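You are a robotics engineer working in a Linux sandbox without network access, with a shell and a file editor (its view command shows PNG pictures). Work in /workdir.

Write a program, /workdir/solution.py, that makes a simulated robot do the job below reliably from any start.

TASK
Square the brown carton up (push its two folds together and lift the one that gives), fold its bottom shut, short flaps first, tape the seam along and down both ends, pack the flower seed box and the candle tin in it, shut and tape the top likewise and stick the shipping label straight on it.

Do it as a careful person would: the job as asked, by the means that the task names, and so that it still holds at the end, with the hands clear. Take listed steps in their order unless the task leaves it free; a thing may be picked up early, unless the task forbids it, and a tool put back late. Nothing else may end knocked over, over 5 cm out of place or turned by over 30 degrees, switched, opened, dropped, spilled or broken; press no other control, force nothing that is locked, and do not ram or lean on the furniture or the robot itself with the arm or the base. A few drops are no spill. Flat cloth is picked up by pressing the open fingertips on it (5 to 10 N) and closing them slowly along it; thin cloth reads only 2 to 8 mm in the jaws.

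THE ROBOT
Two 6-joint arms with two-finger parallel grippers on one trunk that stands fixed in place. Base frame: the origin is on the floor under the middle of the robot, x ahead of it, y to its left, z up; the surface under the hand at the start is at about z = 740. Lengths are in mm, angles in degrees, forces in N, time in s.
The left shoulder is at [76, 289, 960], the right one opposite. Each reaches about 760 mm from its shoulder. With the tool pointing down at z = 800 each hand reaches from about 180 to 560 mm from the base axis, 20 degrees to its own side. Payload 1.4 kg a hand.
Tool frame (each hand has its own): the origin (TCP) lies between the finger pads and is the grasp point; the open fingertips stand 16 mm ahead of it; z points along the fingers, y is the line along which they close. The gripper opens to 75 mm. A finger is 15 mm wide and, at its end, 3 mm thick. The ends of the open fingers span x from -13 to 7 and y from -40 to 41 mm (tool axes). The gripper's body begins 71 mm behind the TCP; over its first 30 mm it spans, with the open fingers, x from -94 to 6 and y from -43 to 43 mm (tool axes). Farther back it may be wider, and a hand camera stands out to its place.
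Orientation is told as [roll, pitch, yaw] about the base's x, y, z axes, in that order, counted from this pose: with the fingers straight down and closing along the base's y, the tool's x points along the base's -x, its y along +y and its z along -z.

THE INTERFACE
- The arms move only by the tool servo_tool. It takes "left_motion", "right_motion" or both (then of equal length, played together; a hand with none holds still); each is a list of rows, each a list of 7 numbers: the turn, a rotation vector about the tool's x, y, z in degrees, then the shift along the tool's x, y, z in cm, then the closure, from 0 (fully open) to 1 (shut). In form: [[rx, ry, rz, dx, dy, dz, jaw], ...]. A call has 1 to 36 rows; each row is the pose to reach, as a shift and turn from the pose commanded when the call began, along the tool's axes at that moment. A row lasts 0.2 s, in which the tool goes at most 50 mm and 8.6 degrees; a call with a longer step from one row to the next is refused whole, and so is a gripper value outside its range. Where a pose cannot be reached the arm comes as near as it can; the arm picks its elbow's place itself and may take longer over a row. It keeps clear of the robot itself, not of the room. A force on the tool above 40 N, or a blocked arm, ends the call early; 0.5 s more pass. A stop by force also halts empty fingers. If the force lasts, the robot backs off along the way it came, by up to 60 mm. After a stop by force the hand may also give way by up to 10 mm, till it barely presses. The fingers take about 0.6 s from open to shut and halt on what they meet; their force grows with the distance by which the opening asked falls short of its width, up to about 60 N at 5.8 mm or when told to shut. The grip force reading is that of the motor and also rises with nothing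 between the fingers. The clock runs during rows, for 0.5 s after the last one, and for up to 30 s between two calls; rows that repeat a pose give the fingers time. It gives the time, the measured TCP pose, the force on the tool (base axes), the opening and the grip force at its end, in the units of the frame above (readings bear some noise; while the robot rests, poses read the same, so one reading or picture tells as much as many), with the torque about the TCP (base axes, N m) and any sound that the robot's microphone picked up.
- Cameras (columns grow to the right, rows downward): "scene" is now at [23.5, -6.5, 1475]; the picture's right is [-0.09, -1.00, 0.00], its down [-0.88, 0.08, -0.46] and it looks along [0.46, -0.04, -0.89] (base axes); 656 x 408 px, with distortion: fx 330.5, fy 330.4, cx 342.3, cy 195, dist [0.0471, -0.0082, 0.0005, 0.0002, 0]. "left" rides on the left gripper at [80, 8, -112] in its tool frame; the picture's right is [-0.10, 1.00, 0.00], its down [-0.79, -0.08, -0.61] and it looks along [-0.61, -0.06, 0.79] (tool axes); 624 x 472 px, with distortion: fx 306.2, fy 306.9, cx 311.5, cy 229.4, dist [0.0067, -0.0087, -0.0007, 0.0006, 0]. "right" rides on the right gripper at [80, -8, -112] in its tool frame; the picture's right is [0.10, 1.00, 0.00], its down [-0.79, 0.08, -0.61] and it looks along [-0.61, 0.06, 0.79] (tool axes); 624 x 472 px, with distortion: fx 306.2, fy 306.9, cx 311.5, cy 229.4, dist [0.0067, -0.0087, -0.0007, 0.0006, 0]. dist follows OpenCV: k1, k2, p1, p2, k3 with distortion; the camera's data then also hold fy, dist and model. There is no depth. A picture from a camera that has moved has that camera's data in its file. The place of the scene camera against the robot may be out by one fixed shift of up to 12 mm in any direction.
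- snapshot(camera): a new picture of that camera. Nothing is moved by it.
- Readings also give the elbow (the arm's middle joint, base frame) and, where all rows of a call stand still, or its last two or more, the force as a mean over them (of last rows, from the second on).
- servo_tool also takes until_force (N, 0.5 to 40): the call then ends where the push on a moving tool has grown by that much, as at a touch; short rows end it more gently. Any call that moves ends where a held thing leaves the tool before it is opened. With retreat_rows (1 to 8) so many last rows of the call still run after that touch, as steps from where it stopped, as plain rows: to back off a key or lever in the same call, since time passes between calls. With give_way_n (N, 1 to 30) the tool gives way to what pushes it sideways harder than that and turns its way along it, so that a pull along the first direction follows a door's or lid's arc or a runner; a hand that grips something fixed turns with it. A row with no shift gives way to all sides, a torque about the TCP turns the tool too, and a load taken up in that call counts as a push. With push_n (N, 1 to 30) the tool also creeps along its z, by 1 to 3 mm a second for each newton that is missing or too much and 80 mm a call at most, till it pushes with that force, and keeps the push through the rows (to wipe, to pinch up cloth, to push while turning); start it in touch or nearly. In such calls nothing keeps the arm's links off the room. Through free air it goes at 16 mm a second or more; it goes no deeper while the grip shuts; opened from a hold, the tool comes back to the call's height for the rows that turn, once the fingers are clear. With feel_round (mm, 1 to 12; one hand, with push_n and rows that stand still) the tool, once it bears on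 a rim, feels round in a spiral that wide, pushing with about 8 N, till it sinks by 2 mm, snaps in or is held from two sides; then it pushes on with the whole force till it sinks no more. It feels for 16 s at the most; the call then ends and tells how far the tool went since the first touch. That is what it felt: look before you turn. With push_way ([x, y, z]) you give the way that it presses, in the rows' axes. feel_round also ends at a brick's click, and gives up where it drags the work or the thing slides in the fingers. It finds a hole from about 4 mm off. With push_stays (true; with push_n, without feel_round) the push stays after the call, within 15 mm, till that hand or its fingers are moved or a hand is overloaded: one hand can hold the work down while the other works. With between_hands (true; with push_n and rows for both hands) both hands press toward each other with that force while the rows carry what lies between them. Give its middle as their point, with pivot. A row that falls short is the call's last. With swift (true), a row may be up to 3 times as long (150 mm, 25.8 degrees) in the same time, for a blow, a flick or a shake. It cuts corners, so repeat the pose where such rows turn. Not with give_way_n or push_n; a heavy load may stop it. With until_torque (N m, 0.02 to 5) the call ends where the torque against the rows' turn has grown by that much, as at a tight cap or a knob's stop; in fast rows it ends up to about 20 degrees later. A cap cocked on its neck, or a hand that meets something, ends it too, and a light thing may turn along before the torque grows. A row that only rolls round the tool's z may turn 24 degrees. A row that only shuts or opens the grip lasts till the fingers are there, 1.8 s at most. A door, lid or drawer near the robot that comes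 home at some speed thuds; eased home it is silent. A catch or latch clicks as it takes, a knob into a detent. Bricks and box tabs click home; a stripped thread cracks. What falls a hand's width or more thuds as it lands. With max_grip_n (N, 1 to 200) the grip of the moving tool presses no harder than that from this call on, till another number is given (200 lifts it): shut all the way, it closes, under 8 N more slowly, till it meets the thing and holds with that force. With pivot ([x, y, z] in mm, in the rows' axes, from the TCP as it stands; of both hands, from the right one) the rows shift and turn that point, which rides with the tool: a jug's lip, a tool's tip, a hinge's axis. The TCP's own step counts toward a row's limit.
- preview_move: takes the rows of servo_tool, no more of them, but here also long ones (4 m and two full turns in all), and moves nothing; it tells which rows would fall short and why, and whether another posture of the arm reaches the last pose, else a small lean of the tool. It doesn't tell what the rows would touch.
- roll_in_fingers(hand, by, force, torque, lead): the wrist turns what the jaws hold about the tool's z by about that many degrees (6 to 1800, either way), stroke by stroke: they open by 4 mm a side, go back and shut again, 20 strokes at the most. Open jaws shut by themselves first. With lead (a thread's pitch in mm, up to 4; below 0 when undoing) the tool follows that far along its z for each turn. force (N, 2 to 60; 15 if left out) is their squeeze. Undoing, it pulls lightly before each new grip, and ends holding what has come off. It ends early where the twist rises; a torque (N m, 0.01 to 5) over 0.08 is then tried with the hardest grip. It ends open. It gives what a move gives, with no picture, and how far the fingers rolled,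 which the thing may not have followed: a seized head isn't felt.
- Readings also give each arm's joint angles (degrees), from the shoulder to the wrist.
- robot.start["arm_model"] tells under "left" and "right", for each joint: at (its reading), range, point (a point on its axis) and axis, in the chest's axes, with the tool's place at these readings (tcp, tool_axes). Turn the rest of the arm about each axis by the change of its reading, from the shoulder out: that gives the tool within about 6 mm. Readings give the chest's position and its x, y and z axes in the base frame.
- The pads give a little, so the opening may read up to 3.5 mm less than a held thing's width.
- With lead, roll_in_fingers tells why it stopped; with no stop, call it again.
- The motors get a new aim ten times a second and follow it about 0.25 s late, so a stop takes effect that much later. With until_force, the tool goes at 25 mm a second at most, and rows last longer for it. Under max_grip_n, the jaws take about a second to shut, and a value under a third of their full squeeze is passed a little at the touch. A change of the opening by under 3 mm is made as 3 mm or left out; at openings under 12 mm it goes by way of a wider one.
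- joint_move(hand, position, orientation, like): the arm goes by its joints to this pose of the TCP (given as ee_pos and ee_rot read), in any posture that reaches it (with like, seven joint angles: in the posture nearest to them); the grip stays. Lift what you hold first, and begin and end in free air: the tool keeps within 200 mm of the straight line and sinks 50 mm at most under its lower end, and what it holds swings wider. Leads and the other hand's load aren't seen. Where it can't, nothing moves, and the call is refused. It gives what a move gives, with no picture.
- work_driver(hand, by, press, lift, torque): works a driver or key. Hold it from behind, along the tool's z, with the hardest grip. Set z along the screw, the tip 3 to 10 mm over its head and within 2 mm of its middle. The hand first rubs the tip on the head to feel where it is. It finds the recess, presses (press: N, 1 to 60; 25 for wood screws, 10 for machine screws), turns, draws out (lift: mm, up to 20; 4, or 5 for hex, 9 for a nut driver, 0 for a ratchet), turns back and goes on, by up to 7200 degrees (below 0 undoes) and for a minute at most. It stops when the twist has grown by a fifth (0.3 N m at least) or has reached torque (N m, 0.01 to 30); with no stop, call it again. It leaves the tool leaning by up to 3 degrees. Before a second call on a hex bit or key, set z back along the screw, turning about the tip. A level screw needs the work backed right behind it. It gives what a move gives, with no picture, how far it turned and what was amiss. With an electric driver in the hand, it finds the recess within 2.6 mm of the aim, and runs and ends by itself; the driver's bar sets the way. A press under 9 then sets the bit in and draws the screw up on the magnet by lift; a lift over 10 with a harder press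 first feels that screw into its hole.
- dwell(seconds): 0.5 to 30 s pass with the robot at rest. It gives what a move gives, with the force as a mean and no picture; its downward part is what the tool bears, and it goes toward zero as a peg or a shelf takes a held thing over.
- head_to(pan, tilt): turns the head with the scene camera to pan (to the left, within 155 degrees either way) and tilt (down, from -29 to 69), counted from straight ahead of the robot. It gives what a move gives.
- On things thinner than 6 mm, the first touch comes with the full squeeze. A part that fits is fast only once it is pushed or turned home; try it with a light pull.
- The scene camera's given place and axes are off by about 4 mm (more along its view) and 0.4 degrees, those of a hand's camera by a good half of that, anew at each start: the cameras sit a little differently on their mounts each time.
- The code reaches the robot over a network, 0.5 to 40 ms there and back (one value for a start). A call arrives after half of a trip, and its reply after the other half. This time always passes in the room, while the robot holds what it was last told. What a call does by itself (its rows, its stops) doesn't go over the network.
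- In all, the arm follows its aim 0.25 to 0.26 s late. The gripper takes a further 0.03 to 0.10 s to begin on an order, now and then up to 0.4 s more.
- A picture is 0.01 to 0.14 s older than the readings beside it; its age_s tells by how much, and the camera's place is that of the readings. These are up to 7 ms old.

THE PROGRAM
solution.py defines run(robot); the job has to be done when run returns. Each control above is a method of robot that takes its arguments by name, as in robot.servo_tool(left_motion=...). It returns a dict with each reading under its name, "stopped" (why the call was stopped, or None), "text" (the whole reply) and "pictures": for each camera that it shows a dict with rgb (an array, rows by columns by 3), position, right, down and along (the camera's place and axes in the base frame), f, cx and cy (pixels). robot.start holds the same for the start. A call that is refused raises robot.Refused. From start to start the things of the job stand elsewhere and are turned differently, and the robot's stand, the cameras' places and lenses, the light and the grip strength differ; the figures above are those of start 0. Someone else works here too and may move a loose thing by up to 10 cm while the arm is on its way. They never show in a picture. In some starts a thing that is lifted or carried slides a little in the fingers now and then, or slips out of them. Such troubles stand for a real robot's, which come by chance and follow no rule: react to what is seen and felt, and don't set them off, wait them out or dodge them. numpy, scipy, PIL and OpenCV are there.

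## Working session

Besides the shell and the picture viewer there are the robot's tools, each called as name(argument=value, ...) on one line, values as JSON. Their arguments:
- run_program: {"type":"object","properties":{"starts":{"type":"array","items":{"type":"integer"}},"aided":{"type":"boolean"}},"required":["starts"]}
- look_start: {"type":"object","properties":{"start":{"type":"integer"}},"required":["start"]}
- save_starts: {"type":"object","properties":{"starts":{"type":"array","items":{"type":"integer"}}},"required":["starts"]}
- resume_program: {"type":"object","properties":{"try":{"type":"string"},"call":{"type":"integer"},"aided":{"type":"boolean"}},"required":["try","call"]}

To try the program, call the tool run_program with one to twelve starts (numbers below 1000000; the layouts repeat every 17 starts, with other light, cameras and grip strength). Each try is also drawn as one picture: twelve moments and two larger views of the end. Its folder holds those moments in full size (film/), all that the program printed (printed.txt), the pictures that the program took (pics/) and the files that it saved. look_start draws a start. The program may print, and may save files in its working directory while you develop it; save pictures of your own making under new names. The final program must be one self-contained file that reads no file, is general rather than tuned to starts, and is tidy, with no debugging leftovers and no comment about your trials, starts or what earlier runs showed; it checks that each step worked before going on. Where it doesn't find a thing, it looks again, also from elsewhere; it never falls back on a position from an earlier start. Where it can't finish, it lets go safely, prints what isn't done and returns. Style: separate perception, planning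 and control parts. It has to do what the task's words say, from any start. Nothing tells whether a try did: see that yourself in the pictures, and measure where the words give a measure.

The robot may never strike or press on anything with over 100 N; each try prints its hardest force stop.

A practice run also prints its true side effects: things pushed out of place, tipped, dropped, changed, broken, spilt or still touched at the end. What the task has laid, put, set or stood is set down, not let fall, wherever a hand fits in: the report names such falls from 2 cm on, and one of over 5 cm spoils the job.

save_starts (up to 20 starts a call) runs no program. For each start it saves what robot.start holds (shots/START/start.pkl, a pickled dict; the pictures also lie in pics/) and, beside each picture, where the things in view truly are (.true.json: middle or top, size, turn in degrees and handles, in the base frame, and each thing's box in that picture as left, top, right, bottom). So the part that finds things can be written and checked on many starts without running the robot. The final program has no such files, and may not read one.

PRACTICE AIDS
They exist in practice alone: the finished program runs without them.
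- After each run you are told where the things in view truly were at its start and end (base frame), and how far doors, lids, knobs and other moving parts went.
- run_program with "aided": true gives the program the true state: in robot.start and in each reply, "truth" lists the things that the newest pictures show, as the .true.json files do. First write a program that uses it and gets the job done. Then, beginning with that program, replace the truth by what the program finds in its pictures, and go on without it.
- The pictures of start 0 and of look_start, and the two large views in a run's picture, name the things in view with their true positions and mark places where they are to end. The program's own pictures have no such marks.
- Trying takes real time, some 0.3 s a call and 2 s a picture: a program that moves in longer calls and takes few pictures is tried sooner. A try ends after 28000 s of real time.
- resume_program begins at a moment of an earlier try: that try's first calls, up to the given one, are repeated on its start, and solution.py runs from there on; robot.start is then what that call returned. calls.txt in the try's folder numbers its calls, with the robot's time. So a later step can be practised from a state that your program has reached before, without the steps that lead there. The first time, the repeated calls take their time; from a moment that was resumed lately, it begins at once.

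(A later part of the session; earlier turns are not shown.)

```bash
cd /workdir/dev; cat ctl.py dbg.py lib1.py
```

```text
HANDS = ('left', 'right')
OPENING = 75.0


def line(A, B, step=40.0, turn=7.0, rows=0):
    """Poses from A (left out) to B, one for each row."""
    n = max(1, rows, math.ceil(np.linalg.norm(B[:3, 3] - A[:3, 3]) / step),
            math.ceil(np.linalg.norm(logr(A[:3, :3].T @ B[:3, :3])) / turn))
    return [blend(A, B, (i + 1) / n) for i in range(n)]


class Arm:
    """State of one arm: what was commanded, what is read, and the calibration between them."""
    FRICTION = vec(0.2, 0.6, 0.6, 0.35, 0.35, 0.4)
    STIFFNESS = np.radians(vec(80, 80, 80, 10, 10, 10))

    def __init__(self, name, start):
        self.name = name
        self.model = ArmModel(start['arm_model'][name], np.array(start['chest position']))
        self.offset = np.zeros(6)
        self.trim = np.zeros(6)
        self.lead = np.zeros(6)
        self.push = np.zeros(3)
        self.point = vec(0, 0, 14)
        self.load = np.zeros(4)
        self.update(start)
        self.command = self.reading
        self.goal = self.pose
        self.gap = self.width

    def update(self, reply):
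        def get(key):
            return np.array(reply[f'{self.name}_{key}'], float)
        self.reading = pose(get('ee_pos'), from_rpy(get('ee_rot')))
        self.force, self.torque = get('force'), get('wrist_torque')
        self.width, self.grip = float(get('grip_width')), float(get('grip_force'))

    def forget(self):
        self.command, self.goal, self.lead, self.push = self.reading, self.pose, np.zeros(6), np.zeros(3)

    def learn(self):
        """Takes what the joints lack of their goals into the trim."""
        error = self.model.ik(self.goal) - self.q
        self.trim = np.clip(self.trim + 0.8 * error, -2.5, 2.5)
        self.lead = np.clip(self.lead + 1.5 * error, -self.FRICTION, self.FRICTION)

    def needed_push(self, most):
        """The push that would bring the tool's point to its goal against a steady resistance."""
        J = self.model.jacobian(self.q, self.point)
        compliance = J.T @ (J / self.STIFFNESS[:, None]) / (1000 * math.radians(1))
        force = self.push + 0.8 * np.linalg.solve(compliance, self.lag)
        return force * min(1.0, most / np.linalg.norm(force))

    @property
    def lag(self):
        return apply(self.goal, self.point) - apply(self.pose, self.point)

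    @property
    def q(self):
        return self.model.ik(self.reading) + self.offset

    @property
    def pose(self):
        return self.model.fk(self.q)

    def room(self, poses):
        """Degrees left to the nearest joint limit at these true poses."""
        return self.model.margin(self.model.ik(np.array(poses)) - self.offset)

    def commands(self, path, push):
        """What to command so that the tool truly follows the path, against its friction and a growing push."""
        before = self.model.ik(self.goal)
        out = []
        for q, force in zip(self.model.ik(np.array(path)), np.linspace(self.push, push, len(path) + 1)[1:]):
            self.lead = np.clip(self.lead + 3 * (q - before), -self.FRICTION, self.FRICTION)
            before = q
            torques = self.model.torques(q, force, self.point) + self.model.torques(q, (0, 0, self.load[3]), self.load[:3])
            out.append(q - self.offset + self.lead + self.trim + torques / self.STIFFNESS)
        self.goal, self.push = path[-1], np.array(push, float)
        return list(self.model.fk(np.clip(out, self.model.lo + 1, self.model.hi - 1)))


class Rig:
    """Moves both arms along paths of true poses."""

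    def __init__(self, robot):
        self.robot = robot
        self.arm = {h: Arm(h, robot.start) for h in HANDS}
        self.left, self.right = self.arm['left'], self.arm['right']
        self.reply = robot.start

    def take(self, reply):
        self.reply = reply
        for arm in self.arm.values():
            arm.update(reply)

    def send(self, commands, gaps, **options):
        """Plays commanded poses; returns why it stopped, or None."""
        n = len(next(iter(commands.values())))
        before = {h: self.arm[h].command for h in commands}
        rows = []
        for i in range(n):
            parts = max(len(line(before[h], c[i], 49, 8.4)) for h, c in commands.items())
            for k in range(parts):
                rows.append({h: (blend(before[h], c[i], (k + 1) / parts), gaps[h][i]) for h, c in commands.items()})
            before = {h: c[i] for h, c in commands.items()}
        for i in range(0, len(rows), 36):
            motions = {}
            for h in commands:
                arm = self.arm[h]
                back = inv(arm.command)
                motions[h + '_motion'] = []
                for row in rows[i:i + 36]:
                    arm.command, arm.gap = row[h]
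                    D = back @ arm.command
                    closure = min(1.0, max(0.0, 1 - arm.gap / OPENING))
                    motions[h + '_motion'].append([float(x) for x in (*logr(D[:3, :3]), *D[:3, 3] / 10, closure)])
            verdict = self.robot.preview_move(**motions)['text']
            self.take(self.robot.servo_tool(**motions, **options))
            if 'fall short' in verdict:
                print('SHORT', verdict[:200])
                self.short = True
            if self.reply['stopped']:
                print('STOP', self.reply['stopped'])
                for h in commands:
                    arm = self.arm[h]
                    arm.forget()
                return self.reply['stopped']
        return None

    def resync(self, hand):
        arm = self.arm[hand]
        arm.forget()
        self.take(self.robot.joint_move(hand=hand, position=arm.command[:3, 3].tolist(), orientation=to_rpy(arm.command[:3, :3]).tolist()))

    def play(self, paths, gaps=None, push=None, **options):
        """Follows one true pose a row with each hand."""
        n = max(len(p) for p in paths.values())
        commands, opening = {}, {}
        for h, path in paths.items():
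            arm = self.arm[h]
            path = list(path) + [path[-1]] * (n - len(path))
            if arm.room(path).min() < 1:
                print('UNREACHABLE', h, arm.model.ik(path[int(arm.room(path).argmin())]) - arm.offset)
            commands[h] = arm.commands(path, (push or {}).get(h, arm.push))
            opening[h] = np.broadcast_to((gaps or {}).get(h, arm.gap), n)
        return self.send(commands, opening, **options)

    def move(self, step=40.0, turn=7.0, gaps=None, options=None, push=None, rows=0, **goals):
        """Straight lines through the given poses."""
        paths = {}
        for h, stops in goals.items():
            before, paths[h] = self.arm[h].goal, []
            for T in stops if isinstance(stops, list) else [stops]:
                paths[h] += line(before, T, step, turn, rows)
                before = T
        return self.play(paths, gaps, push, **(options or {}))

    def settle(self, *hands, within=1.5, tries=3):
        """Trims the commands till the hands are at their goals; for free air and for things that give."""
        for _ in range(tries):
            off = [h for h in hands if np.linalg.norm(self.arm[h].pose[:3, 3] - self.arm[h].goal[:3, 3]) > within]
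            if not off:
                break
            for h in off:
                self.arm[h].learn()
            self.play({h: [self.arm[h].goal] for h in off})

    def insist(self, *hands, most=12.0, within=4.0, tries=3):
        """Pushes harder till the hands are at their goals; tells whether they are."""
        for left in range(tries, -1, -1):
            if max(np.linalg.norm(self.arm[h].lag) for h in hands) < within:
                return True
            if left:
                self.play({h: [self.arm[h].goal] * 2 for h in hands}, push={h: self.arm[h].needed_push(most) for h in hands})
        return False

    def jaws(self, options=None, rows=4, **gaps):
        return self.send({h: [self.arm[h].command] * rows for h in gaps},
                         {h: [g] * rows for h, g in gaps.items()}, **(options or {}))
import pickle, os
np.set_printoptions(precision=1, suppress=True, linewidth=200)
OFF0 = dict(left=vec(-0.45, 0.3, 0.7, -0.95, -2.0, -2.05), right=vec(-2.1, 0.15, 0.3, 1.0, -2.0, 4.25))


OFFS = {0: OFF0, 15: dict(left=vec(-1.3, 0.3, 0.2, 0.2, -1.7, -1.7), right=vec(-2, 0.8, 0, -0.7, -3.7, 0.1))}


def tip(frame, p, z, x):
    R = aim(z, x)
    return frame @ pose(np.asarray(p, float) - R @ vec(1.5, 0, 15), R)


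def sc(a):
    return math.sin(math.radians(a)), math.cos(math.radians(a))


def P(x, y, z, r=0, p=0, w=0):
    return pose([x, y, z], from_rpy([r, p, w]))


def rep(g, *hands, tag=''):
    for h in hands or HANDS:
        a = g.arm[h]
        T = a.pose
        print(f"{tag} t={g.reply['time_s']:.0f}", h[0], T[:3, 3], 'err', T[:3, 3] - a.goal[:3, 3], logr(T[:3, :3] @ a.goal[:3, :3].T), 'F', a.force, 'w', a.width)


SHOW = {'brown carton'}


def brief(truth):
    out = []
    for t in truth or []:
        n = t['name']
        if 'now' in t:
            w = n.split()[2:]
            k = ''.join(x[0] for x in w[:2]).upper().replace('W', 'w')
            if k == 'Bw': k, t = 'Lw', dict(now=180 - t['now'])
            if k == 'Rw': k = 'Lw'
            if abs(t['now']) > 1.5 and not any(o.startswith(k + '=') for o in out): out.append(k + f"={t['now']:.0f}")
        elif n in SHOW:
            out.append(f"{n.split()[-1]} {[int(x) for x in t['centre']]} y{t.get('yaw'):.0f} t{t.get('tilt')};")
    return ' '.join(sorted(out))


def snap(g, cam='scene', tag=''):
    r = g.robot.snapshot(camera=cam)
    if 'truth' in r and cam == 'scene':
        print('  [' + tag + ']', brief(r['truth']))
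    return r


STATES = []


def look(h, target, d, az, el, roll=0):
    s, c = sc(el); sa, ca = sc(az)
    along = -vec(c * ca, c * sa, s)
    right = vec(sa, -ca, 0)
    Rc = np.column_stack([right, np.cross(along, right), along]) @ rz(roll)
    m = 1 if h == 'right' else -1
    Uu, _, Vt = np.linalg.svd(np.column_stack([unit([0.1 * m, 1, 0]), unit([-0.79, 0.08 * m, -0.61]), unit([-0.61, 0.06 * m, 0.79])]))
    return pose(np.asarray(target) - d * along, Rc) @ inv(pose([80, -8 * m, -112], Uu @ Vt))


def joints(g, h, T):
    a = g.arm[h]
    q0, q1 = a.model.ik(a.goal), a.model.ik(T)
    return list(a.model.fk(np.linspace(q0, q1, int(np.abs(q1 - q0).max() / 5) + 2)[1:]))


def devrig(robot, lay=0):
    start = robot.start
    if 'arm_model' not in start:
        start['arm_model'] = MODEL
    g = Rig(robot)
    for h in HANDS:
        g.arm[h].model = ArmModel(MODEL[h], vec(0.1, 0, 960.1))
        g.arm[h].offset = OFFS[lay][h]
        g.arm[h].goal = g.arm[h].pose
    if start['time_s'] > 0.5:
        STATES.extend(s for s in pickle.load(open(RESUME + '/states.pkl', 'rb')) if s[0] <= start['time_s'] + 0.01)
        for h, d in STATES[-1][1].items(): g.arm[h].__dict__.update(d)
    send = g.send
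    def logged(*a, **k):
        r = send(*a, **k)
        for key, v in g.reply.items():
            if not key.startswith(('left', 'right', 'chest', 'head', 'time', 'text', 'truth', 'pictures', 'stop')): print('<', key, v, end='> ')
        STATES.append((g.reply['time_s'], {h: {k: np.copy(getattr(a, k)) if k != 'gap' else a.gap for k in ('command', 'goal', 'gap', 'lead', 'push', 'trim', 'load', 'point', 'reading', 'force')} for h, a in g.arm.items()}))
        pickle.dump(STATES, open('states.pkl', 'wb'))
        return r
    g.send = logged
    return g


X, Y, Z = np.eye(3)


def truth(g):
    r = g.robot.snapshot(camera='scene')['truth']
    c = [t for t in r if t['name'] == 'brown carton']
    w = [t['now'] if 'back' not in t['name'] else 180 - t['now'] for t in r if t['name'].endswith('wall')]
    return r, (c[0] if c else None), (w[0] if w else None)


def tips(g, tag, F=np.eye(4), hands=HANDS, shot=True):
    print(tag, *[f"{h[0]} {apply(inv(F) @ g.arm[h].pose, vec(1.5, 0, 15)).round()} F{(g.arm[h].force @ F[:3,:3]).round()}" for h in hands], end='' if shot else '\n')
    if shot: snap(g)


I4 = np.eye(4)
ROOM = [Block(I4, (150, -1000, 600), (1000, 1000, 825)), Block(pose((640, 0, 740), ry(28)), (0, -1000, 0), (300, 1000, 320)), Block(I4, (-150, -1000, 0), (135, 1000, 935)), Block(I4, (-100, -80, 900), (60, 80, 1550))]
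CARRIED = dict(left=[], right=[])


def goto(g, h, T, *more, gap=None, step=40, turn=7):
    a, o = g.arm[h], g.arm['left' if h == 'right' else 'right']
    gap = a.gap if gap is None else gap
    balls = np.vstack([hand_shape(max(gap, a.gap))] + CARRIED[h])
    way, miss = find_route(a, a.model.ik(a.goal), a.model.ik(T), balls, [*ROOM[:2], *more, coarse_arm(o.model, o.model.ik(o.goal), o.gap, CARRIED[o.name])])
    if miss > 3: print('ROUTE MISS', h, round(miss), T[:3, 3])
    g.play({h: rows_along(a.model, way, step, turn)}, gaps={h: gap})
def drag(g, C0, C1):
    def at(C, z): return dict(left=tip(np.eye(4), apply(C, (-50, 0, z)), (0.3, -0.3, -1), -X), right=tip(np.eye(4), apply(C, (200, 0, z)), (0.3, 0.1, -1), -X))
    a, b = at(C0, 100), at(C0, 20)
    g.move(left=[a['left'], b['left']], right=[a['right'], b['right']], gaps=dict(left=0, right=0)); g.settle(*HANDS)
    g.move(**at(C0, 8), rows=4, push=dict(left=-4 * Z, right=-4 * Z)); tips(g, 'on', C0)
    way = [at(blend(C0, C1, s), 8) for s in np.linspace(0, 1, 12)[1:]]
    g.play({h: [w[h] for w in way] for h in HANDS}); tips(g, 'there', C1)
    g.move(**at(C1, 8), rows=2, push=dict(left=0 * Z, right=0 * Z))
    g.move(**at(C1, 60)); tips(g, 'off', C1)
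def square(g, C):
    U = C[:3, 0]
    def L(u, z, t=45): s, c = sc(t); return tip(C, (u, 0, z), (s, 0, -c), (0, -1, 0))
    def R(u, z, t=45): s, c = sc(t); return tip(C, (u, 0, z), rz(-15) @ (-s, 0, -c), rz(-5) @ (0, -1, 0))
    def arc(a, r=150, out=4, t=45): s, c = sc(a); return R(110 + r * c + out * s, 3.5 + r * s - out * c, t)
    g.move(left=[L(-125, 60), L(-120, 10)], right=[R(275, 60), R(272, 12)], gaps=dict(left=0, right=7)); g.settle(*HANDS)
    g.move(left=L(-120, 1), right=R(272, -1), step=3, push=dict(left=-1 * Z, right=-1 * Z))
    g.move(left=L(-113, 1), right=R(264, -1), rows=6, push=dict(left=6 * U - 2 * Z, right=-6 * U - 2 * Z))
    g.move(left=L(-113, 1), right=R(264, 10), rows=4, push=dict(left=15 * U - 3 * Z, right=-15 * U))
    for a, H in ((12, 12), (25, 6), (45, 3)):
        g.move(left=L(-113, 1), right=arc(a, 150, 5), step=10, push=dict(left=H * U - 4 * Z, right=-H * U))
    g.move(left=L(-113, 1), right=[arc(70, 146, 5), arc(90, 143, 6)], step=12, push=dict(left=-4 * Z, right=0 * U)); tips(g, '90', C)
    g.move(right=arc(95, 141, 6), rows=3, push=dict(right=-4 * Z)); tips(g, '95', C)
    g.move(left=L(-113, 2), push=dict(left=0 * Z)); g.move(left=L(-150, 3), step=8); g.move(left=L(-260, 150))
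    for a in (110, 125, 137):
        g.move(right=arc(a, 143, 5, 45 - (a - 90) * 0.3), step=8, push=dict(right=-4 * Z if a < 120 else -3 * Z)); tips(g, str(a), C, ['right'])
    g.robot.dwell(seconds=15)
    g.move(right=[arc(a, 143, 5, 35) for a in (130, 115, 100, 90)], step=10, push=dict(right=-1 * Z))
    g.move(right=[arc(80, 170, 5, 35), R(200, 200)], step=10, push=dict(right=0 * Z)); tips(g, 'free', C, [])

def stand_up(g, K, hinge, pivot, to, p0=25, p1=85):
    """K: frame on the table under the middle of the lying carton; hinge, pivot: (x, z) in it. to: frame under the middle when standing."""
    R0_ = aim(X, -Y)
    def at(F, s, depth=52, lift=0):
        B = F @ pose((pivot, 0, 0), ry(90 * s))
        H = apply(B, (hinge[0] - pivot, 0, hinge[1]))
        R = F[:3, :3] @ ry(p0 + (p1 - p0) * s)
        return pose(H - depth * R @ X + lift * Z, R @ R0_)
    def flat(depth, lift=0): return K @ pose((hinge[0] - depth, 0, hinge[1] + lift), ry(p0) @ R0_)
    g.play(dict(right=joints(g, 'right', flat(100, 80))), gaps=dict(right=45))
    g.move(right=flat(100, 6)); g.settle('right'); snap(g, 'right')
    g.move(right=[flat(55, 6), at(K, 0)], step=15); snap(g, 'right')
    g.jaws(right=0, rows=7, options=dict(max_grip_n=15)); tips(g, 'pinched', K, ['right']); print(g.right.width, g.right.grip); snap(g, 'right')
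    end = to @ shift(-pivot - hinge[1] / 2, 0, 0)
    for s0 in (0, 0.25, 0.5, 0.75):
        g.play(dict(right=[at(blend(K, end, s), s) for s in np.linspace(s0, s0 + 0.25, 6)[1:]])); tips(g, 'roll', K, ['right'])
def standing(g):
    """Frame on the table under the middle, x along the seam."""
    r, c, a = truth(g)
    K = flat_pose(*c['centre'][:2], c['yaw'])
    inside = [t for t in r if t['name'] == 'brown carton inside'] or None
    w = [t['centre'] for t in r if t['name'].endswith('back wall')]
    K = K @ shift(0, 76.5, 0) if not w else flat_pose(*((np.array(w[0]) + c['centre'])[:2] / 2), c['yaw'])
    return K
def fold_at(K, h, half, top, a, x=-8, off=4):
    s, c = sc(a)
    side = 1 if h == 'left' else -1
    r = np.interp(a, (35, 75), (60 if half < 100 else 54, 48))
    gap = np.interp(a, (68, 85), (26 if half < 100 else 32, 10))
    p = vec(x, side * (half - r * s + off * c - np.interp(a, (90, 150), (0, 3))), top + r * c + off * s)
    R = rx(-side * np.interp(a, (0, 80, 110, 150), (12, 28, 25, 3))) @ ry(70 if half > 100 else 58) @ aim(X, -Z)
    return K @ pose(p - R @ vec(1.5, side * gap / 2, 15.5), R), gap
def fold(g, K, half, top, end, force):
    def at(h, a): return fold_at(K, h, half, top, a)[0]
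    A = {h: shift(0, 0, 35) @ at(h, -15) for h in HANDS}
    for h in HANDS[::-1]: goto(g, h, A[h], Block(K, (-80 if half > 100 else -115, -half - 5, 0), (80 if half > 100 else 115, half + 5, top + 78)), gap=fold_at(K, h, half, top, 0)[1])
    g.settle(*HANDS, tries=1)
    g.move(**{h: at(h, -12) for h in HANDS}); g.settle(*HANDS)
    marks = [a for a in (-12, 0, 10, 20, 35, 50, 65, 90, 115, 140) if a < end - 8] + [end]
    for a0, a1 in zip(marks, marks[1:]):
        angles = np.linspace(a0, a1, int((a1 - a0) / 5) + 1)[1:]
        gap = [fold_at(K, 'left', half, top, a)[1] for a in angles]
        push = {h: K[:3, :3] @ (vec(0, -side, -0.3) * force if a1 == 10 else rx(side * (a1 - a0)) @ K[:3, :3].T @ g.arm[h].push) for h, side in zip(HANDS, (1, -1))}
        g.play({h: [at(h, a) for a in angles] for h in HANDS}, gaps=dict(left=gap, right=gap), push=push)
        if a1 > 0:
            ok = g.insist(*HANDS, most=force + 4)
            if half < 100 or a1 > 130: print(a1, ok, *[f"{h[0]} {g.arm[h].lag.round()} P{g.arm[h].push.round()}" for h in HANDS], end=''); snap(g)
    g.robot.dwell(seconds=20 if half > 100 else 6); tips(g, 'held', K, [])
    g.play({h: [at(h, a) for a in np.linspace(end, max(end / 2, 70), 9)[1:]] for h in HANDS}, push=dict(left=0 * Z, right=0 * Z))
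    g.move(**A, step=20); tips(g, 'up', K, [])
def turn(g, K, to, half, top):
    """Takes the near flap from above and turns the carton on the table."""
    def at(F, up): return F @ pose((-half, -0.5 * up, top + 56 + up), rx(28) @ ry(90) @ aim(X, -Y))
    goto(g, 'right', at(K, 50), Block(K, (-80, -115, 0), (80, 115, top + 78)), gap=35); g.settle('right')
    g.move(right=at(K, 0), step=15); g.jaws(right=0, rows=5, options=dict(max_grip_n=15))
    g.play(dict(right=[at(blend(K, to, s), 0) for s in np.linspace(0, 1, 17)[1:]])); print(g.right.q, g.right.width)
    g.jaws(right=25); g.move(right=at(to, 42), step=20); tips(g, 'turned', hands=[])
s_, c_ = sc(35)
GRIP = pose([-52, -16.5, 22], aim((s_, 0, -c_), (-1, 0, 0)))
ROLLER = vec(141, -51, 28)
GUN = np.array([(x, -16.5, 29, 18) for x in (-140, -115, -90)] + [(39 + 30 * sc(a)[0], 8 + 30 * sc(a)[1], 29, 34) for a in range(0, 360, 60)] + [(105, -30, 29, 32), (141, -51, 15, 16), (141, -51, 43, 16)], float)
GUN[:, :3] = apply(inv(GRIP), GUN[:, :3])
def gun(K, x, z, beta, y=0):
    R = ry(beta) @ rx(90)
    return K @ pose(vec(x, y, z) - R @ ROLLER, R) @ GRIP
def straddle(K, x, z, az=-35, pitch=45, y=0):
    return tip(K, (x, y, z), rz(az) @ ry(pitch) @ X, -Z)
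def carton_block(K, top=255): return Block(K, (-115, -80, 0), (115, 80, top))
def take_gun(g, G, *blocks):
    T = G @ GRIP
    goto(g, 'right', shift(0, 0, 80) @ T, *blocks, gap=45); g.settle('right')
    g.move(right=T, step=15); g.settle('right')
    g.jaws(right=0, rows=6, options=dict(max_grip_n=200)); print('gun', g.right.width, g.right.grip)
    g.right.load = np.r_[apply(inv(GRIP), (20, -5, 28)), 4.3]; g.right.point = apply(inv(GRIP), ROLLER)
    g.move(right=shift(0, 0, 110) @ T, step=15)
    CARRIED['right'] = list(GUN)
def roller(g, K, tag):
    print(tag, 'roller', apply(inv(K) @ g.right.pose, g.right.point).round(), 'F', g.right.force.round(), 'left', apply(inv(K) @ g.left.pose, (1.5, 0, 15)).round(), g.left.force.round(), end=''); snap(g)
def hold(g, K, top, x):
    goto(g, 'left', straddle(K, x, top + 70), carton_block(K, top + 50), gap=75); g.settle('left')
    g.move(left=straddle(K, x, top + 2), step=8, push=dict(left=-13 * Z)); roller(g, K, 'held')
```

```bash
cd /workdir/dev; cat kin.py cam.py plan.py per.py
```

```text
import math
import numpy as np
import cv2
from scipy.optimize import least_squares
from scipy.spatial.transform import Rotation

TABLE = 740.0
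HANDS = ("left", "right")
R0 = np.diag([-1.0, 1.0, -1.0])


def vec(*a):
    return np.array(a, float)


def unit(v):
    v = np.asarray(v, float)
    return v / np.linalg.norm(v)


def rotv(v):
    """Rotation matrix of a rotation vector in degrees."""
    return cv2.Rodrigues(np.radians(np.asarray(v, float)))[0]


def logr(R):
    """Rotation vector in degrees of a rotation matrix."""
    return np.degrees(Rotation.from_matrix(R).as_rotvec())


def rx(a):
    return rotv([a, 0, 0])


def ry(a):
    return rotv([0, a, 0])


def rz(a):
    return rotv([0, 0, a])


def pose(p, R):
    T = np.eye(4)
    T[:3, :3] = R
    T[:3, 3] = p
    return T


def inv(T):
    return pose(-T[:3, :3].T @ T[:3, 3], T[:3, :3].T)


def from_rpy(r):
    return rz(r[2]) @ ry(r[1]) @ rx(r[0]) @ R0


def to_rpy(R):
    return Rotation.from_matrix(R @ R0).as_euler('xyz', degrees=True)


def aim(z, x_hint):
    """Tool axes with the fingers along z and the camera side toward x_hint."""
    z = unit(z)
    x = unit(np.asarray(x_hint, float) - z * np.dot(x_hint, z))
    return np.column_stack([x, np.cross(z, x), z])


def blend(A, B, s):
    R = A[:3, :3] @ rotv(s * logr(A[:3, :3].T @ B[:3, :3]))
    return pose(A[:3, 3] + s * (B[:3, 3] - A[:3, 3]), R)


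class ArmModel:
    """Forward and closed-form inverse kinematics of one arm, in the base frame."""
    USED = [0, 1, 3, 4, 5, 6]
    HOME = vec(0, 0, 90, 0, 90, 0)

    def __init__(self, model, chest):
        at = np.array(model['at'], float)[self.USED]
        self.lo, self.hi = np.array(model['range'], float)[self.USED].T
        T = np.eye(4)
        points, axes = [], []
        for i, d in zip(self.USED, self.HOME - at):
            p, a = np.array(model['point'][i]) + chest, unit(model['axis'][i])
            points.append(T[:3, :3] @ p + T[:3, 3])
            axes.append(np.round(T[:3, :3] @ a))
            T = T @ pose(p - rotv(a * d) @ p, rotv(a * d))
        tcp = T[:3, :3] @ (np.array(model['tcp']) + chest) + T[:3, 3]
        self.sign = vec(axes[0][2], 1, 1, 1, axes[4][2], axes[5][0])
        self.foot = vec(points[0][0], points[0][1], points[1][2])
        self.shoulder = points[1][0] - points[0][0]
        self.upper = points[2][2] - points[1][2]
        fore = points[3] - points[2]
        self.fore, self.crank = math.hypot(fore[0], fore[2]), math.atan2(fore[2], fore[0])
        self.link = points[4][0] - points[3][0]
        self.tip = vec(points[5][2] - tcp[2], 0, tcp[0] - points[4][0])

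    def chain(self, q):
        """Tool poses and the shoulder, elbow, wrist and hand joints for joint angles (..., 6)."""
        a1, a2, a3, a4, a5, a6 = np.moveaxis(np.radians(np.asarray(q, float) - self.HOME) * self.sign, -1, 0)
        zero = np.zeros_like(a1)
        out = np.stack([np.cos(a1), np.sin(a1), zero], -1)
        side = np.stack([-np.sin(a1), np.cos(a1), zero], -1)

        def dip(a):
            return out * np.cos(a)[..., None] - vec(0, 0, 1) * np.sin(a)[..., None]

        shoulder = self.foot + self.shoulder * out
        elbow = shoulder + self.upper * dip(a2 - np.pi / 2)
        wrist = elbow + self.fore * dip(a2 + a3 - self.crank)
        ahead, under = dip(a2 + a3 + a4), dip(a2 + a3 + a4 + np.pi / 2)
        hand = wrist + self.link * ahead
        z = ahead * np.cos(a5)[..., None] + side * np.sin(a5)[..., None]
        x = under * np.cos(a6)[..., None] + np.cross(z, under) * np.sin(a6)[..., None]
        T = np.zeros(np.shape(a1) + (4, 4))
        T[..., :3, :] = np.stack([x, np.cross(z, x), z, hand + self.tip[0] * x + self.tip[2] * z], -1)
        T[..., 3, 3] = 1
        return T, np.stack([shoulder, elbow, wrist, hand], -2)

    def fk(self, q):
        return self.chain(q)[0]

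    def ik(self, T):
        """Joint angles for tool poses (..., 4, 4); an arm too short shows as an elbow angle below range."""
        T = np.asarray(T, float)
        x, z = T[..., :3, 0], T[..., :3, 2]
        hand = T[..., :3, 3] - self.tip[0] * x - self.tip[2] * z - self.foot
        a1 = np.arctan2(hand[..., 1], hand[..., 0])
        c, s = np.cos(a1), np.sin(a1)
        a5 = np.arcsin(np.clip(z[..., 1] * c - z[..., 0] * s, -1, 1))
        pitch = np.arctan2(-z[..., 2], z[..., 0] * c + z[..., 1] * s)
        r = np.hypot(hand[..., 0], hand[..., 1]) - self.shoulder - self.link * np.cos(pitch)
        h = hand[..., 2] + self.link * np.sin(pitch)
        cos = (r * r + h * h - self.upper ** 2 - self.fore ** 2) / (2 * self.upper * self.fore)
        bend = np.arccos(np.clip(cos, -1, 1)) - np.maximum(cos - 1, 0)
        a2 = np.arctan2(r, h) - np.arctan2(self.fore * np.sin(bend), self.upper + self.fore * np.cos(bend))
        a3 = bend - np.pi / 2 + self.crank
        under = np.stack([-np.sin(pitch) * c, -np.sin(pitch) * s, -np.cos(pitch)], -1)
        a6 = np.arctan2((x * np.cross(z, under)).sum(-1), (x * under).sum(-1))
        return np.degrees(np.stack([a1, a2, a3, pitch - a2 - a3, a5, a6], -1)) * self.sign + self.HOME

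    def jacobian(self, q, at=(0, 0, 0)):
        """Millimetres that a point of the tool goes for each degree of each joint (6, 3)."""
        T = self.fk(q + np.vstack([np.zeros(6), 0.01 * np.eye(6)]))
        p = T[:, :3, 3] + T[:, :3, :3] @ np.asarray(at, float)
        return 100 * (p[1:] - p[0])

    def torques(self, q, force, at=(0, 0, 0)):
        """Joint torques (N m) that make a point of the tool push with this force."""
        return self.jacobian(q, at) @ np.asarray(force, float) / (1000 * math.radians(1))

    def margin(self, q):
        return np.minimum(q - self.lo, self.hi - q).min(-1)
def apply(T, pts):
    return np.asarray(pts, float) @ T[:3, :3].T + T[:3, 3]


def shift(x, y, z):
    return pose([x, y, z], np.eye(3))


def flat_pose(x, y, yaw, z=None):
    """A frame on the table."""
    return pose([x, y, TABLE if z is None else z], rz(yaw))


def yaw_of(T):
    return math.degrees(math.atan2(T[1, 0], T[0, 0]))


def nudge(T, six):
    return T @ pose(six[:3], rotv(six[3:]))


def sample(image, px, outside=np.nan):
    """Bilinear values of a float image at pixel positions (..., 2)."""
    flat = np.asarray(px, np.float32).reshape(-1, 2)
    pad = -len(flat) % 1024
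    grid = np.vstack([flat, np.zeros((pad, 2), np.float32)]).reshape(-1, 1024, 2)
    out = cv2.remap(image, grid[..., 0], grid[..., 1], cv2.INTER_LINEAR,
                    borderMode=cv2.BORDER_CONSTANT, borderValue=(outside,) * 4)
    return out.reshape((-1,) + image.shape[2:])[:len(flat)].reshape(np.shape(px)[:-1] + image.shape[2:])


class View:
    """A picture with its camera: projects points and casts rays."""

    def __init__(self, pic):
        self.rgb = np.ascontiguousarray(pic['rgb'], np.uint8)
        self.K = np.array([[pic['f'], 0, pic['cx']], [0, pic.get('fy', pic['f']), pic['cy']], [0, 0, 1.0]])
        self.dist = np.array(pic.get('dist', np.zeros(5)), float)
        U, _, Vt = np.linalg.svd(np.column_stack([pic['right'], pic['down'], pic['along']]))
        self.T = self.told = pose(pic['position'], U @ Vt)
        self.smooth = cv2.GaussianBlur(self.rgb.astype(np.float32), (0, 0), 0.7)
        r, g, b = np.moveaxis(self.smooth, -1, 0)
        self.warm = (r - g) / (r + g + 10)
        self.grey = (r + g + b) / 3

    def project(self, pts, T=None):
        T = self.T if T is None else T
        c = (np.asarray(pts, float) - T[:3, 3]) @ T[:3, :3]
        z = np.maximum(c[..., 2], 1.0)
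        x, y = c[..., 0] / z, c[..., 1] / z
        r2 = np.minimum(x * x + y * y, 4.0)
        k1, k2, p1, p2, k3 = self.dist
        g = 1 + r2 * (k1 + r2 * (k2 + r2 * k3))
        xd = x * g + 2 * p1 * x * y + p2 * (r2 + 2 * x * x)
        yd = y * g + p1 * (r2 + 2 * y * y) + 2 * p2 * x * y
        return np.stack([self.K[0, 0] * xd + self.K[0, 2], self.K[1, 1] * yd + self.K[1, 2]], -1)

    def rays(self, px):
        n = cv2.undistortPoints(np.asarray(px, float).reshape(-1, 1, 2), self.K, self.dist).reshape(-1, 2)
        return np.c_[n, np.ones(len(n))] @ self.T[:3, :3].T

    def on_level(self, px, z):
        d = self.rays(px)
        return self.T[:3, 3] + d * ((z - self.T[2, 3]) / d[:, 2])[:, None]

    def read(self, image, pts, outside=np.nan):
        return sample(image, self.project(pts), outside)

    def normals(self, pts, along, outward, T=None):
        """Pixel positions of edge points and the unit normals of their edges in the picture."""
        p = self.project(pts, T)
        t = self.project(pts + along, T) - p
        n = np.c_[t[:, 1], -t[:, 0]] / (np.linalg.norm(t, axis=1)[:, None] + 1e-9)
        return p, n * np.sign(((self.project(pts + outward, T) - p) * n).sum(1))[:, None]

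    def card_edges(self, p, n, reach):
        """Where brown card meets the green table along each normal; and which were found."""
        s = np.arange(-reach - 2.5, reach + 2.6, 0.5)
        warm = np.nan_to_num(sample(self.warm, p[:, None] + n[:, None] * s[:, None]))
        fall = (warm[:, 4:-6] - warm[:, 6:-4]) * ((warm[:, :-10] > 0.04) & (warm[:, 10:] < -0.05))
        weight = np.maximum(fall, 0) * (np.abs(np.arange(fall.shape[1]) - fall.argmax(1)[:, None]) <= 3)
        off = (weight * s[5:-5]).sum(1) / np.maximum(weight.sum(1), 1e-9)
        return p + n * off[:, None], fall.max(1) > 0.02
def hand_shape(gap):
    """Balls (x, y, z, radius) in the tool frame that cover the hand."""
    balls = []
    for z, back, thick in ((15, -3, 3), (0, -20, 7), (-18, -40, 13), (-35, -60, 19), (-55, -80, 26), (-72, -90, 28)):
        for side in (-1, 1):
            balls += [(x, side * (gap / 2 + thick / 2), z, 1) for x in np.linspace(back, 6, 2 - back // 35)[1:-1]]
            balls += [(x, side * (gap / 2 + t), z, 1) for x in (back, 6) for t in (0, thick)]
    balls += [(x, y, z, 2) for x in (-92, -44, 4) for y in (-41, 0, 41) for z in (-74, -92)]
    balls += [(-44, 0, z, 33) for z in (-110, -140)]
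    balls += [(x, 0, -115, 10) for x in (5, 25, 45, 65)] + [(88, y, -116, 17) for y in (-6, 6)]
    return np.array(balls, float)


def arm_shape(model, q, balls):
    """Balls in the base frame that cover an arm and what its tool carries, for joint angles (..., 6)."""
    T, joints = model.chain(q)
    tool = np.einsum('...ij,nj->...ni', T[..., :3, :3], balls[:, :3]) + T[..., None, :3, 3]
    weights, radii = [], []
    for link, shares, radius in ((0, (0.4, 0.7, 1), 55), (1, (0.25, 0.5, 0.75, 1), 45), (2, (0.5, 1), 42)):
        for s in shares:
            weights.append(np.eye(4)[link] * (1 - s) + np.eye(4)[link + 1] * s)
            radii.append(radius)
    return np.concatenate([tool, np.array(weights) @ joints], -2), np.r_[balls[:, 3], radii]


class Block:
    """A box-shaped obstacle between two corners given in its frame."""

    def __init__(self, frame, low, high):
        self.back = inv(frame @ shift(*(vec(*low) + vec(*high)) / 2))
        self.half = np.abs(vec(*high) - vec(*low)) / 2

    def distance(self, points):
        d = np.abs(apply(self.back, points)) - self.half
        return np.linalg.norm(np.maximum(d, 0), axis=-1) + np.minimum(d.max(-1), 0)


class Balls:
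    """An obstacle made of balls."""

    def __init__(self, centres, radii):
        self.centres, self.radii = centres, radii

    def distance(self, points):
        square = (points ** 2).sum(-1)[..., None] - 2 * points @ self.centres.T + (self.centres ** 2).sum(-1)
        return (np.sqrt(np.maximum(square, 0)) - self.radii).min(-1)


def coarse_arm(model, q, gap, carried=()):
    """An arm as an obstacle for the other one."""
    half = gap / 2
    balls = [(x, side * (half + y), z, r) for x, y, z, r in ((-3, 2, 4, 14), (-15, 5, -25, 25), (-55, 8, -62, 36), (-15, 8, -65, 32))
             for side in (-1, 1)]
    balls += [(-44, 0, -105, 45), (-44, 0, -140, 36), (20, 0, -115, 14), (50, 0, -115, 14), (88, 0, -116, 25), *carried]
    return Balls(*arm_shape(model, q, np.array(balls, float)))


def clearance(model, q, balls, obstacles):
    """Least distance of the arm from the obstacles, for joint angles (..., 6)."""
    centres, radii = arm_shape(model, q, balls)
    return np.min([(o.distance(centres) - radii).min(-1) for o in obstacles], 0)


def find_route(arm, q0, q1, balls, obstacles, margin=25.0):
    """Joint angles of a free way from q0 to q1 and by how much it misses the margin; a cross-entropy search."""
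    model = arm.model
    ends = np.minimum(clearance(model, np.array([q0, q1]), balls, obstacles) - 1, margin)
    places = model.fk(np.array([q0, q1]))[:, :3, 3]
    knots = vec(0, 0.12, 0.37, 0.63, 0.88, 1)
    spread = np.array([np.interp(np.linspace(0, 1, 33), knots, w) for w in np.eye(6)]).T
    straight = q0 + knots[:, None] * (q1 - q0)
    low, high = model.lo + arm.offset + 4, model.hi + arm.offset - 4

    def judge(ways):
        q = spread @ ways
        away = np.linalg.norm(model.fk(q)[..., None, :3, 3] - places, axis=-1)
        need = np.minimum((ends + 0.25 * away).min(-1), margin)
        short = np.maximum(need - clearance(model, q, balls, obstacles), 0)
        return short.max(-1), np.sqrt((np.diff(ways, axis=-2) ** 2).sum((-1, -2))) + 4 * short.sum(-1) + 10 * short.max(-1)

    best, (miss, cost) = straight, judge(straight)
    random = np.random.default_rng(0)
    for width in (12, 25, 40):
        mean, sigma = straight[1:-1], np.full((4, 6), float(width))
        for _ in range(12):
            if miss < 1 and (_ == 0 or _ > 6):
                break
            noise = 0.7 * random.normal(size=(40, 4, 6)) + 0.7 * random.normal(size=(40, 1, 6))
            ways = np.repeat(straight[None], 40, 0)
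            ways[:, 1:-1] = np.clip(mean + sigma * noise, low, high)
            ways[0] = best
            misses, costs = judge(ways)
            order = np.argsort(costs)[:7]
            best, miss, cost = ways[order[0]], misses[order[0]], costs[order[0]]
            mean, sigma = ways[order, 1:-1].mean(0), 0.5 * sigma + 0.5 * ways[order, 1:-1].std(0)
    return best, miss


def rows_along(model, way, step=40.0, turn=7.0):
    """Tool poses, one a row, along a way given by joint angles."""
    fine = np.concatenate([np.linspace(a, b, 20, endpoint=False) for a, b in zip(way, way[1:])] + [way[-1:]])
    T = model.fk(fine)
    turned = np.degrees(np.linalg.norm(np.diff(T[:, :3, :3], axis=0), axis=(1, 2)) / math.sqrt(2))
    effort = np.maximum(np.linalg.norm(np.diff(T[:, :3, 3], axis=0), axis=1) / step, turned / turn)
    effort = np.r_[0, np.cumsum(np.maximum(effort, np.abs(np.diff(fine, axis=0)).max(1) / (1.3 * turn)) + 1e-6)]
    marks = np.linspace(0, effort[-1], math.ceil(effort[-1]) + 1)[1:]
    return list(model.fk(np.column_stack([np.interp(marks, effort, column) for column in fine.T])))
def flat_outline():
    """Edge points of the flat carton in its own frame: upper layer, lower layer, direction, outward."""
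    left, right, long_v, short_v = -108.5, 258.5, 127.0, 124.0
    sides = [((left + 3, -short_v, 7.5), (36, -short_v, 11)), ((46, -long_v, 12.5), (right - 3, -long_v, 12.5)),
             ((right, 4 - long_v, 12.5), (right, -56, 12.5)), ((right + 4, -45, 12), (right + 4, 45, 12)),
             ((right, 56, 12.5), (right, long_v - 4, 12.5)), ((right - 3, long_v, 12.5), (46, long_v, 12.5)),
             ((36, short_v, 11), (left + 3, short_v, 7.5)), ((left, long_v - 4, 7), (left, 56, 7)),
             ((left - 3.5, 45, 7), (left - 3.5, -45, 7)), ((left, -56, 7), (left, 4 - long_v, 7))]
    upper, along = [], []
    for a, b in sides:
        n = round(math.dist(a, b) / 10)
        upper += list(np.linspace(a, b, n))
        along += [unit(np.subtract(b, a))] * n
    upper, along = np.array(upper), np.array(along)
    lower = upper.copy()
    lower[:, 2] = 5 * np.clip((upper[:, 0] - 110) / 150, 0, 1)
    ends = np.abs(along[:, 0]) > 0.9
    lower[ends, 1] = np.sign(upper[ends, 1]) * np.where(upper[ends, 0] < 110, long_v, short_v)
    return upper, lower, along, np.cross(along, [0, 0, 1])


FLAT = flat_outline()


def flat_edges(view, camera, carton, reach):
    upper, _, along, outward = FLAT
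    R = carton[:3, :3]
    p, n = view.normals(apply(carton, upper), along @ R.T, outward @ R.T, camera)
    found, ok = view.card_edges(p, n, reach)
    return found[ok], n[ok], ok


def flat_misfit(view, camera, carton, edges):
    found, n, ok = edges
    return np.maximum(*[((view.project(apply(carton, layer[ok]), camera) - found) * n).sum(1) for layer in FLAT[:2]])


def find_flat_carton(view):
    """Frame of the flat carton (middle of its lower long wall, x toward the fold that lifts), or None."""
    cell = 4.0
    xs, ys = np.arange(100, 850, cell), np.arange(-800, 400, cell)
    grid = np.stack(np.broadcast_arrays(xs[:, None], ys[None], TABLE + 9), -1)
    warm = np.nan_to_num(view.read(view.warm, grid))
    brown = ((warm > 0.04) & (warm < 0.25)).astype(np.float32) - (warm < -0.05)
    k = np.arange(-64, 65) * cell
    best = (-1, None)
    for yaw in range(-180, 0, 3):
        local = np.stack(np.broadcast_arrays(k[:, None], k[None], 0), -1) @ rz(yaw)
        edge = np.maximum(np.abs(local[..., 0]) - 185, np.abs(local[..., 1]) - 126)
        inner, rim = edge < 0, (edge >= 0) & (edge < 16)
        score = cv2.filter2D(brown, -1, (0.7 * inner / inner.sum() - 0.3 * rim / rim.sum()).astype(np.float32),
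                             borderType=cv2.BORDER_CONSTANT)
        i, j = np.unravel_index(score.argmax(), score.shape)
        if score[i, j] > best[0]:
            best = (score[i, j], flat_pose(xs[i], ys[j], yaw) @ shift(-75, 0, 0))
    if best[0] < 0.7:
        return None
    x = vec(*best[1][:2, 3], yaw_of(best[1]))
    for reach in (6, 3):
        edges = flat_edges(view, view.T, flat_pose(*x), reach)
        x = least_squares(lambda y: flat_misfit(view, view.T, flat_pose(*y), edges), x, loss='cauchy').x
    return flat_pose(*x)


class Calibration:
    """Joint offsets, camera mounts and the scene camera's place, from pictures of the flat carton."""
    JOINT, MOUNT, SCENE = [2.5] * 6, [2.3, 2.3, 4.5, 0.25, 0.25, 0.25], [8, 8, 10, 0.4, 0.4, 0.4]
    SPREAD = np.array(JOINT + MOUNT + JOINT + MOUNT + SCENE + [30, 30, 5])

    def __init__(self, models):
        self.models = models
        self.x = np.zeros(len(self.SPREAD))

    def offset(self, hand, x=None):
        return (self.x if x is None else x)[12 * HANDS.index(hand):][:6]

    def camera(self, view, x=None):
        x = self.x if x is None else x
        if view.name == 'scene':
            return nudge(view.told, x[24:30])
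        part = x[12 * HANDS.index(view.name):][:12]
        model = self.models[view.name]
        return nudge(model.fk(model.ik(view.tool) + part[:6]) @ inv(view.tool) @ view.told, part[6:])

    def fit(self, views, carton):
        """Returns the carton's frame and the median misfit in pixels of each picture."""
        seen = vec(*carton[:2, 3], yaw_of(carton))
        edges = [self.own_edges(v, carton) for v in views]

        def misfits(x):
            frame = flat_pose(*(seen + x[30:]))
            return [flat_misfit(v, self.camera(v, x), frame, e) for v, e in zip(views, edges)]

        def residual(y, scale):
            r = np.concatenate(misfits(y * self.SPREAD))
            return np.r_[np.sign(r) * scale * np.sqrt(np.log1p((r / scale) ** 2)) / 2.5, y]

        for scale in (6.0, 2.0, 1.5):
            self.x = least_squares(residual, self.x / self.SPREAD, args=(scale,), max_nfev=12).x * self.SPREAD
            carton = flat_pose(*(seen + self.x[30:]))
            edges = [flat_edges(v, self.camera(v), carton, 2 + scale * 1.5) for v in views]
        return carton, [np.median(np.abs(r)) if len(r) > 15 else 9.0 for r in misfits(self.x)]

    def own_edges(self, view, carton):
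        """The carton's outline in one picture, found with that camera's place left free."""
        camera, six = self.camera(view), np.zeros(6)
        for reach in (8, 4) if view.name == 'scene' else (50, 30, 15, 8, 5):
            edges = flat_edges(view, nudge(camera, six), carton, reach)
            six = least_squares(lambda y: np.r_[flat_misfit(view, nudge(camera, y), carton, edges), y / [20, 20, 20, 4, 4, 4]],
                                six, loss='cauchy', f_scale=reach / 8, max_nfev=10).x
        return edges
```

```bash
cd /workdir/dev; cat exp22.py exp23.py exp24.py dry.py b.sh base.py show.py; cat ../runs/053*/printed.txt; ls ../runs/053*/pics | head -50
```

```text
def run(robot):
    g = devrig(robot, 15)
    g.resync('left')
    K = flat_pose(396, -125.5, -2)
    fold(g, K, 110, 174, 158, 4)
    g.move(left=P(300, 150, 1000, 0, -20, -20))
    K = standing(g) @ pose((0, 0, 0), rz(90))
    turn(g, K, flat_pose(410, -130, -90), 76.5, 177)
    K = standing(g) @ pose((0, 0, 0), rz(180)); print(K[:3, 3], yaw_of(K))
    fold(g, K, 75, 177, 88, 6)
    print(standing(g))
def run(robot):
    g = devrig(robot, 15)
    K = flat_pose(401.5, -125.5, -1); top = 179
    take_gun(g, flat_pose(460, -531, -11), carton_block(K))
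    goto(g, 'left', P(300, 150, 1050, 0, -20, -20), carton_block(K))
    goto(g, 'right', gun(K, 150, top + 10, 62), carton_block(K, top + 50), step=25, turn=5); g.settle('right'); roller(g, K, 'ready')
    hold(g, K, top, -20)
    g.move(right=gun(K, 140, top - 50, 76), step=15); g.settle('right'); roller(g, K, 'down'); snap(g, 'left')
    g.move(right=gun(K, 125, top - 50, 76), rows=4, push=dict(right=-4 * X)); roller(g, K, 'on')
    g.move(right=gun(K, 125, top, 76), step=8); roller(g, K, 'up')
    for a in (30, 60, 90):
        s, c = sc(a); g.move(right=gun(K, 113 + 12 * c, top + 12 * s, 76), rows=2, push=dict(right=-4 * vec(c, 0, s)))
    roller(g, K, 'edge')
    g.move(right=gun(K, 40, top + 12, 76), step=10); roller(g, K, 'top'); snap(g, 'left')
def run(robot):
    g = devrig(robot, 15); CARRIED['right'] = list(GUN)
    K = flat_pose(401.5, -124.5, -1); top = 179
    def say(t): print(t, apply(inv(K) @ g.right.pose, g.right.point).round(), (g.right.force + 4.3 * Z).round())
    g.move(right=gun(K, 125, top - 50, 76), rows=4, push=dict(right=-4 * X)); say('on')
    g.move(right=gun(K, 125, top - 25, 76), step=8); say('up')
    g.move(right=gun(K, 125, top, 76), step=8); say('up')
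    for a in (30, 60, 90):
        s, c = sc(a); g.move(right=gun(K, 113 + 12 * c, top + 12 * s, 76), rows=2, push=dict(right=-4 * vec(c, 0, s))); say(a)
    for x in (80, 60, 40):
        g.move(right=gun(K, x, top + 12, 76), step=10); say('top')
    g.move(left=straddle(K, -30, top + 8), rows=4, push=dict(left=0 * Z)); say('eased')
    g.move(left=straddle(K, -50, top + 60), step=10)
    goto(g, 'left', look('left', apply(K, (80, 0, top)), 230, 100, 40), carton_block(K, top + 30)); snap(g, 'left')
    for x, b in ((20, 72), (0, 67), (-30, 60), (-60, 56)):
        g.move(right=gun(K, x, top + 12, b), step=10); say('top')
    snap(g, 'left')
"""dry.py lib.py 'code': kinematic dry run, prints joint margins"""
import sys
for f in ('kin','model','cam','per','plan','ctl','dbg'): exec(open(f'/workdir/dev/{f}.py').read())
exec(open('/workdir/dev/' + sys.argv[1]).read())
class Fake:
    def __init__(s):
        s.T = dict(left=P(320, 200, 960), right=P(300, -300, 960)); s.start = s.reply(); s.start.update({'arm_model': MODEL, 'chest position': [0.1, 0, 960.1]})
    def reply(s):
        d = dict(time_s=0, stopped=None, text='')
        for h, T in s.T.items(): d.update({h + '_ee_pos': T[:3, 3], h + '_ee_rot': to_rpy(T[:3, :3]), h + '_force': np.zeros(3), h + '_wrist_torque': np.zeros(3), h + '_grip_width': 5, h + '_grip_force': 0})
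        return d
    def servo_tool(s, **k):
        for h in HANDS:
            if h + '_motion' in k:
                r = np.array(k[h + '_motion'][-1]); s.T[h] = s.T[h] @ pose(r[3:6] * 10, rotv(r[:3]))
        return s.reply()
    def __getattr__(s, n): return lambda **k: s.reply()
g = Rig(Fake())
WORST = {}
play = g.play
def logged(paths, *a, **k):
    for h, p in paths.items():
        q = g.arm[h].model.ik(np.array(p)); m = g.arm[h].model.margin(q)
        if m.min() < WORST.get(h, (99,))[0]: WORST[h] = (m.min(), q[m.argmin()].round(), np.array(p)[m.argmin()][:3, 3].round())
    return play(paths, *a, **k)
g.play = logged
g.settle = lambda *a, **k: None
real_print = print
def print(*a, **k): pass
def snap(*a, **k): pass
def tips(*a, **k): pass
def show(tag=''):
    real_print(tag, *[f'{h[0]} {w[0]:.0f} q{w[1]} at{w[2]}' for h, w in WORST.items()]); WORST.clear()
exec(sys.argv[2])
#!/bin/bash
# b.sh exp.py [resume-run-folder]
cd /workdir/dev; (cat kin.py model.py cam.py per.py plan.py ctl.py dbg.py "$1"; echo "RESUME = '/workdir/runs/$2'") > ../solution.py; python3 -m py_compile ../solution.py
import pickle, json, glob, sys, os
for f in ('kin','model','cam','per'): exec(open(f'/workdir/dev/{f}.py').read())
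np.set_printoptions(precision=2,suppress=True,linewidth=170)
M={h:ArmModel(MODEL[h],vec(0.1,0,960.1)) for h in ('left','right')}
def loadpic(f):
    d=json.load(open(f[:-4]+'.json')); d['rgb']=cv2.imread(f)[:,:,::-1]; return d
def sheet(ims,cols,out,sc=1):
    ims=[cv2.resize(i,None,fx=sc,fy=sc,interpolation=cv2.INTER_AREA if sc<1 else cv2.INTER_CUBIC) for i in ims]
    h = max(i.shape[0] for i in ims); w = max(i.shape[1] for i in ims)
    ims = [cv2.copyMakeBorder(i, 0, h - i.shape[0], 0, w - i.shape[1], 0) for i in ims]
    while len(ims) % cols: ims.append(np.zeros_like(ims[0]))
    cv2.imwrite(out, np.vstack([np.hstack(ims[i:i + cols]) for i in range(0, len(ims), cols)])[:,:,::-1])
def plot(series,title='',w=400,h=280,line=False,equal=False):
    im=np.full((h,w,3),255,np.uint8)
    X=np.concatenate([np.ravel(s[0]) for s in series]);Y=np.concatenate([np.ravel(s[1]) for s in series])
    x0,x1,y0,y1=X.min(),X.max()+1e-9,Y.min(),Y.max()+1e-9
    if equal:
        k=max((x1-x0)/(w-50),(y1-y0)/(h-40)); x1=x0+k*(w-50); y1=y0+k*(h-40)
    f=lambda x,y:(int(40+(x-x0)/(x1-x0)*(w-50)),int(h-20-(y-y0)/(y1-y0)*(h-40)))
    cv2.line(im,f(x0,0),f(x1,0),(200,200,200));cv2.line(im,f(0,y0),f(0,y1),(200,200,200))
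    cols=[(220,0,0),(0,150,0),(0,0,220),(200,120,0),(150,0,150),(0,150,150),(0,0,0)]
    for i,(x,y) in enumerate(series):
        p=[f(a,b) for a,b in zip(x,y)]
        for a in p: cv2.circle(im,a,2,cols[i%7],-1)
        if line: cv2.polylines(im,[np.array(p)],False,cols[i%7])
    for t,p in ((f'{y1:.3g}',(0,22)),(f'{y0:.3g}',(0,h-22)),(f'{x0:.3g}',(35,h-5)),(f'{x1:.3g}',(w-45,h-5)),(title,(w//3,12))): cv2.putText(im,t,p,0,.4,(0,0,0))
    return im
def topdown(v,z=745,x=(100,900),y=(-850,500),k=2.0,grid=True):
    Y,X=np.meshgrid(np.arange(y[1],y[0],-k),np.arange(x[1],x[0],-k))
    p=v.project(np.stack([X,Y,0*X+z],-1)).astype(np.float32)
    im=cv2.remap(v.rgb,p[...,0],p[...,1],cv2.INTER_CUBIC)
    if grid:
        for a in range(int(np.ceil(x[0]/100))*100,int(x[1]),100):
            for b in range(int(np.ceil(y[0]/100))*100,int(y[1]),100): cv2.circle(im,(int((y[1]-b)/k),int((x[1]-a)/k)),1,(255,0,0) if b==0 or a==400 else (255,255,255),-1)
    return im
#!/usr/bin/env python3
"""show.py out cols scale files... ; hand pictures are turned upright; file:x0,y0,x1,y1 crops"""
import sys, cv2, numpy as np, os
out, cols, sc = sys.argv[1], int(sys.argv[2]), float(sys.argv[3])
ims = []
for f in sys.argv[4:]:
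    crop = None
    if ':' in f:
        f, c = f.split(':'); crop = list(map(int, c.split(',')))
    im = cv2.imread(f)
    if ('_left' in f or '_right' in f) and not os.environ.get('RAW'): im = im[::-1, ::-1].copy()
    if crop: im = im[crop[1]:crop[3], crop[0]:crop[2]]
    im = cv2.resize(im, None, fx=sc, fy=sc, interpolation=cv2.INTER_CUBIC if sc > 1 else cv2.INTER_AREA)
    cv2.putText(im, os.path.basename(f)[:-4], (3, 14), 0, 0.5, (0, 255, 255), 1)
    ims.append(im)
h = max(i.shape[0] for i in ims); w = max(i.shape[1] for i in ims)
ims = [cv2.copyMakeBorder(i, 0, h - i.shape[0], 0, w - i.shape[1], 0) for i in ims]
while len(ims) % cols: ims.append(np.zeros_like(ims[0]))
cv2.imwrite(out, np.vstack([np.hstack(ims[i:i + cols]) for i in range(0, len(ims), cols)]))
< heard rip> on [130.   3. 127.] [ 8. -0.  0.]
< heard rip> up [130.   2. 157.] [ 2.  0. -1.]
< heard rip> up [ 89.  12. 187.] [-2.  0.  2.]
30 [ 82.  11. 187.] [-3.  1.  3.]
60 [ 82.  10. 187.] [1. 0. 5.]
< heard rip> 90 [102.   5. 186.] [1. 0. 5.]
< heard rip> top [ 81.   1. 187.] [ 2. -1.  5.]
< heard rip> top [ 63.  -1. 187.] [2. 1. 6.]
top [ 45.  -3. 188.] [ 2. -2.  6.]
eased [ 45.  -3. 188.] [ 3. -1.  5.]
< heard rip> top [ 26.  -5. 188.] [ 1. -0.  4.]
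top [ 11. -11. 188.] [ 3. -2.  6.]
top [-21.  -9. 189.] [ 2. -1.  3.]
top [-55.  -5. 189.] [1. 0. 5.]
301_left.json
301_left.png
327_left.json
327_left.png
336_left.json
336_left.png
```

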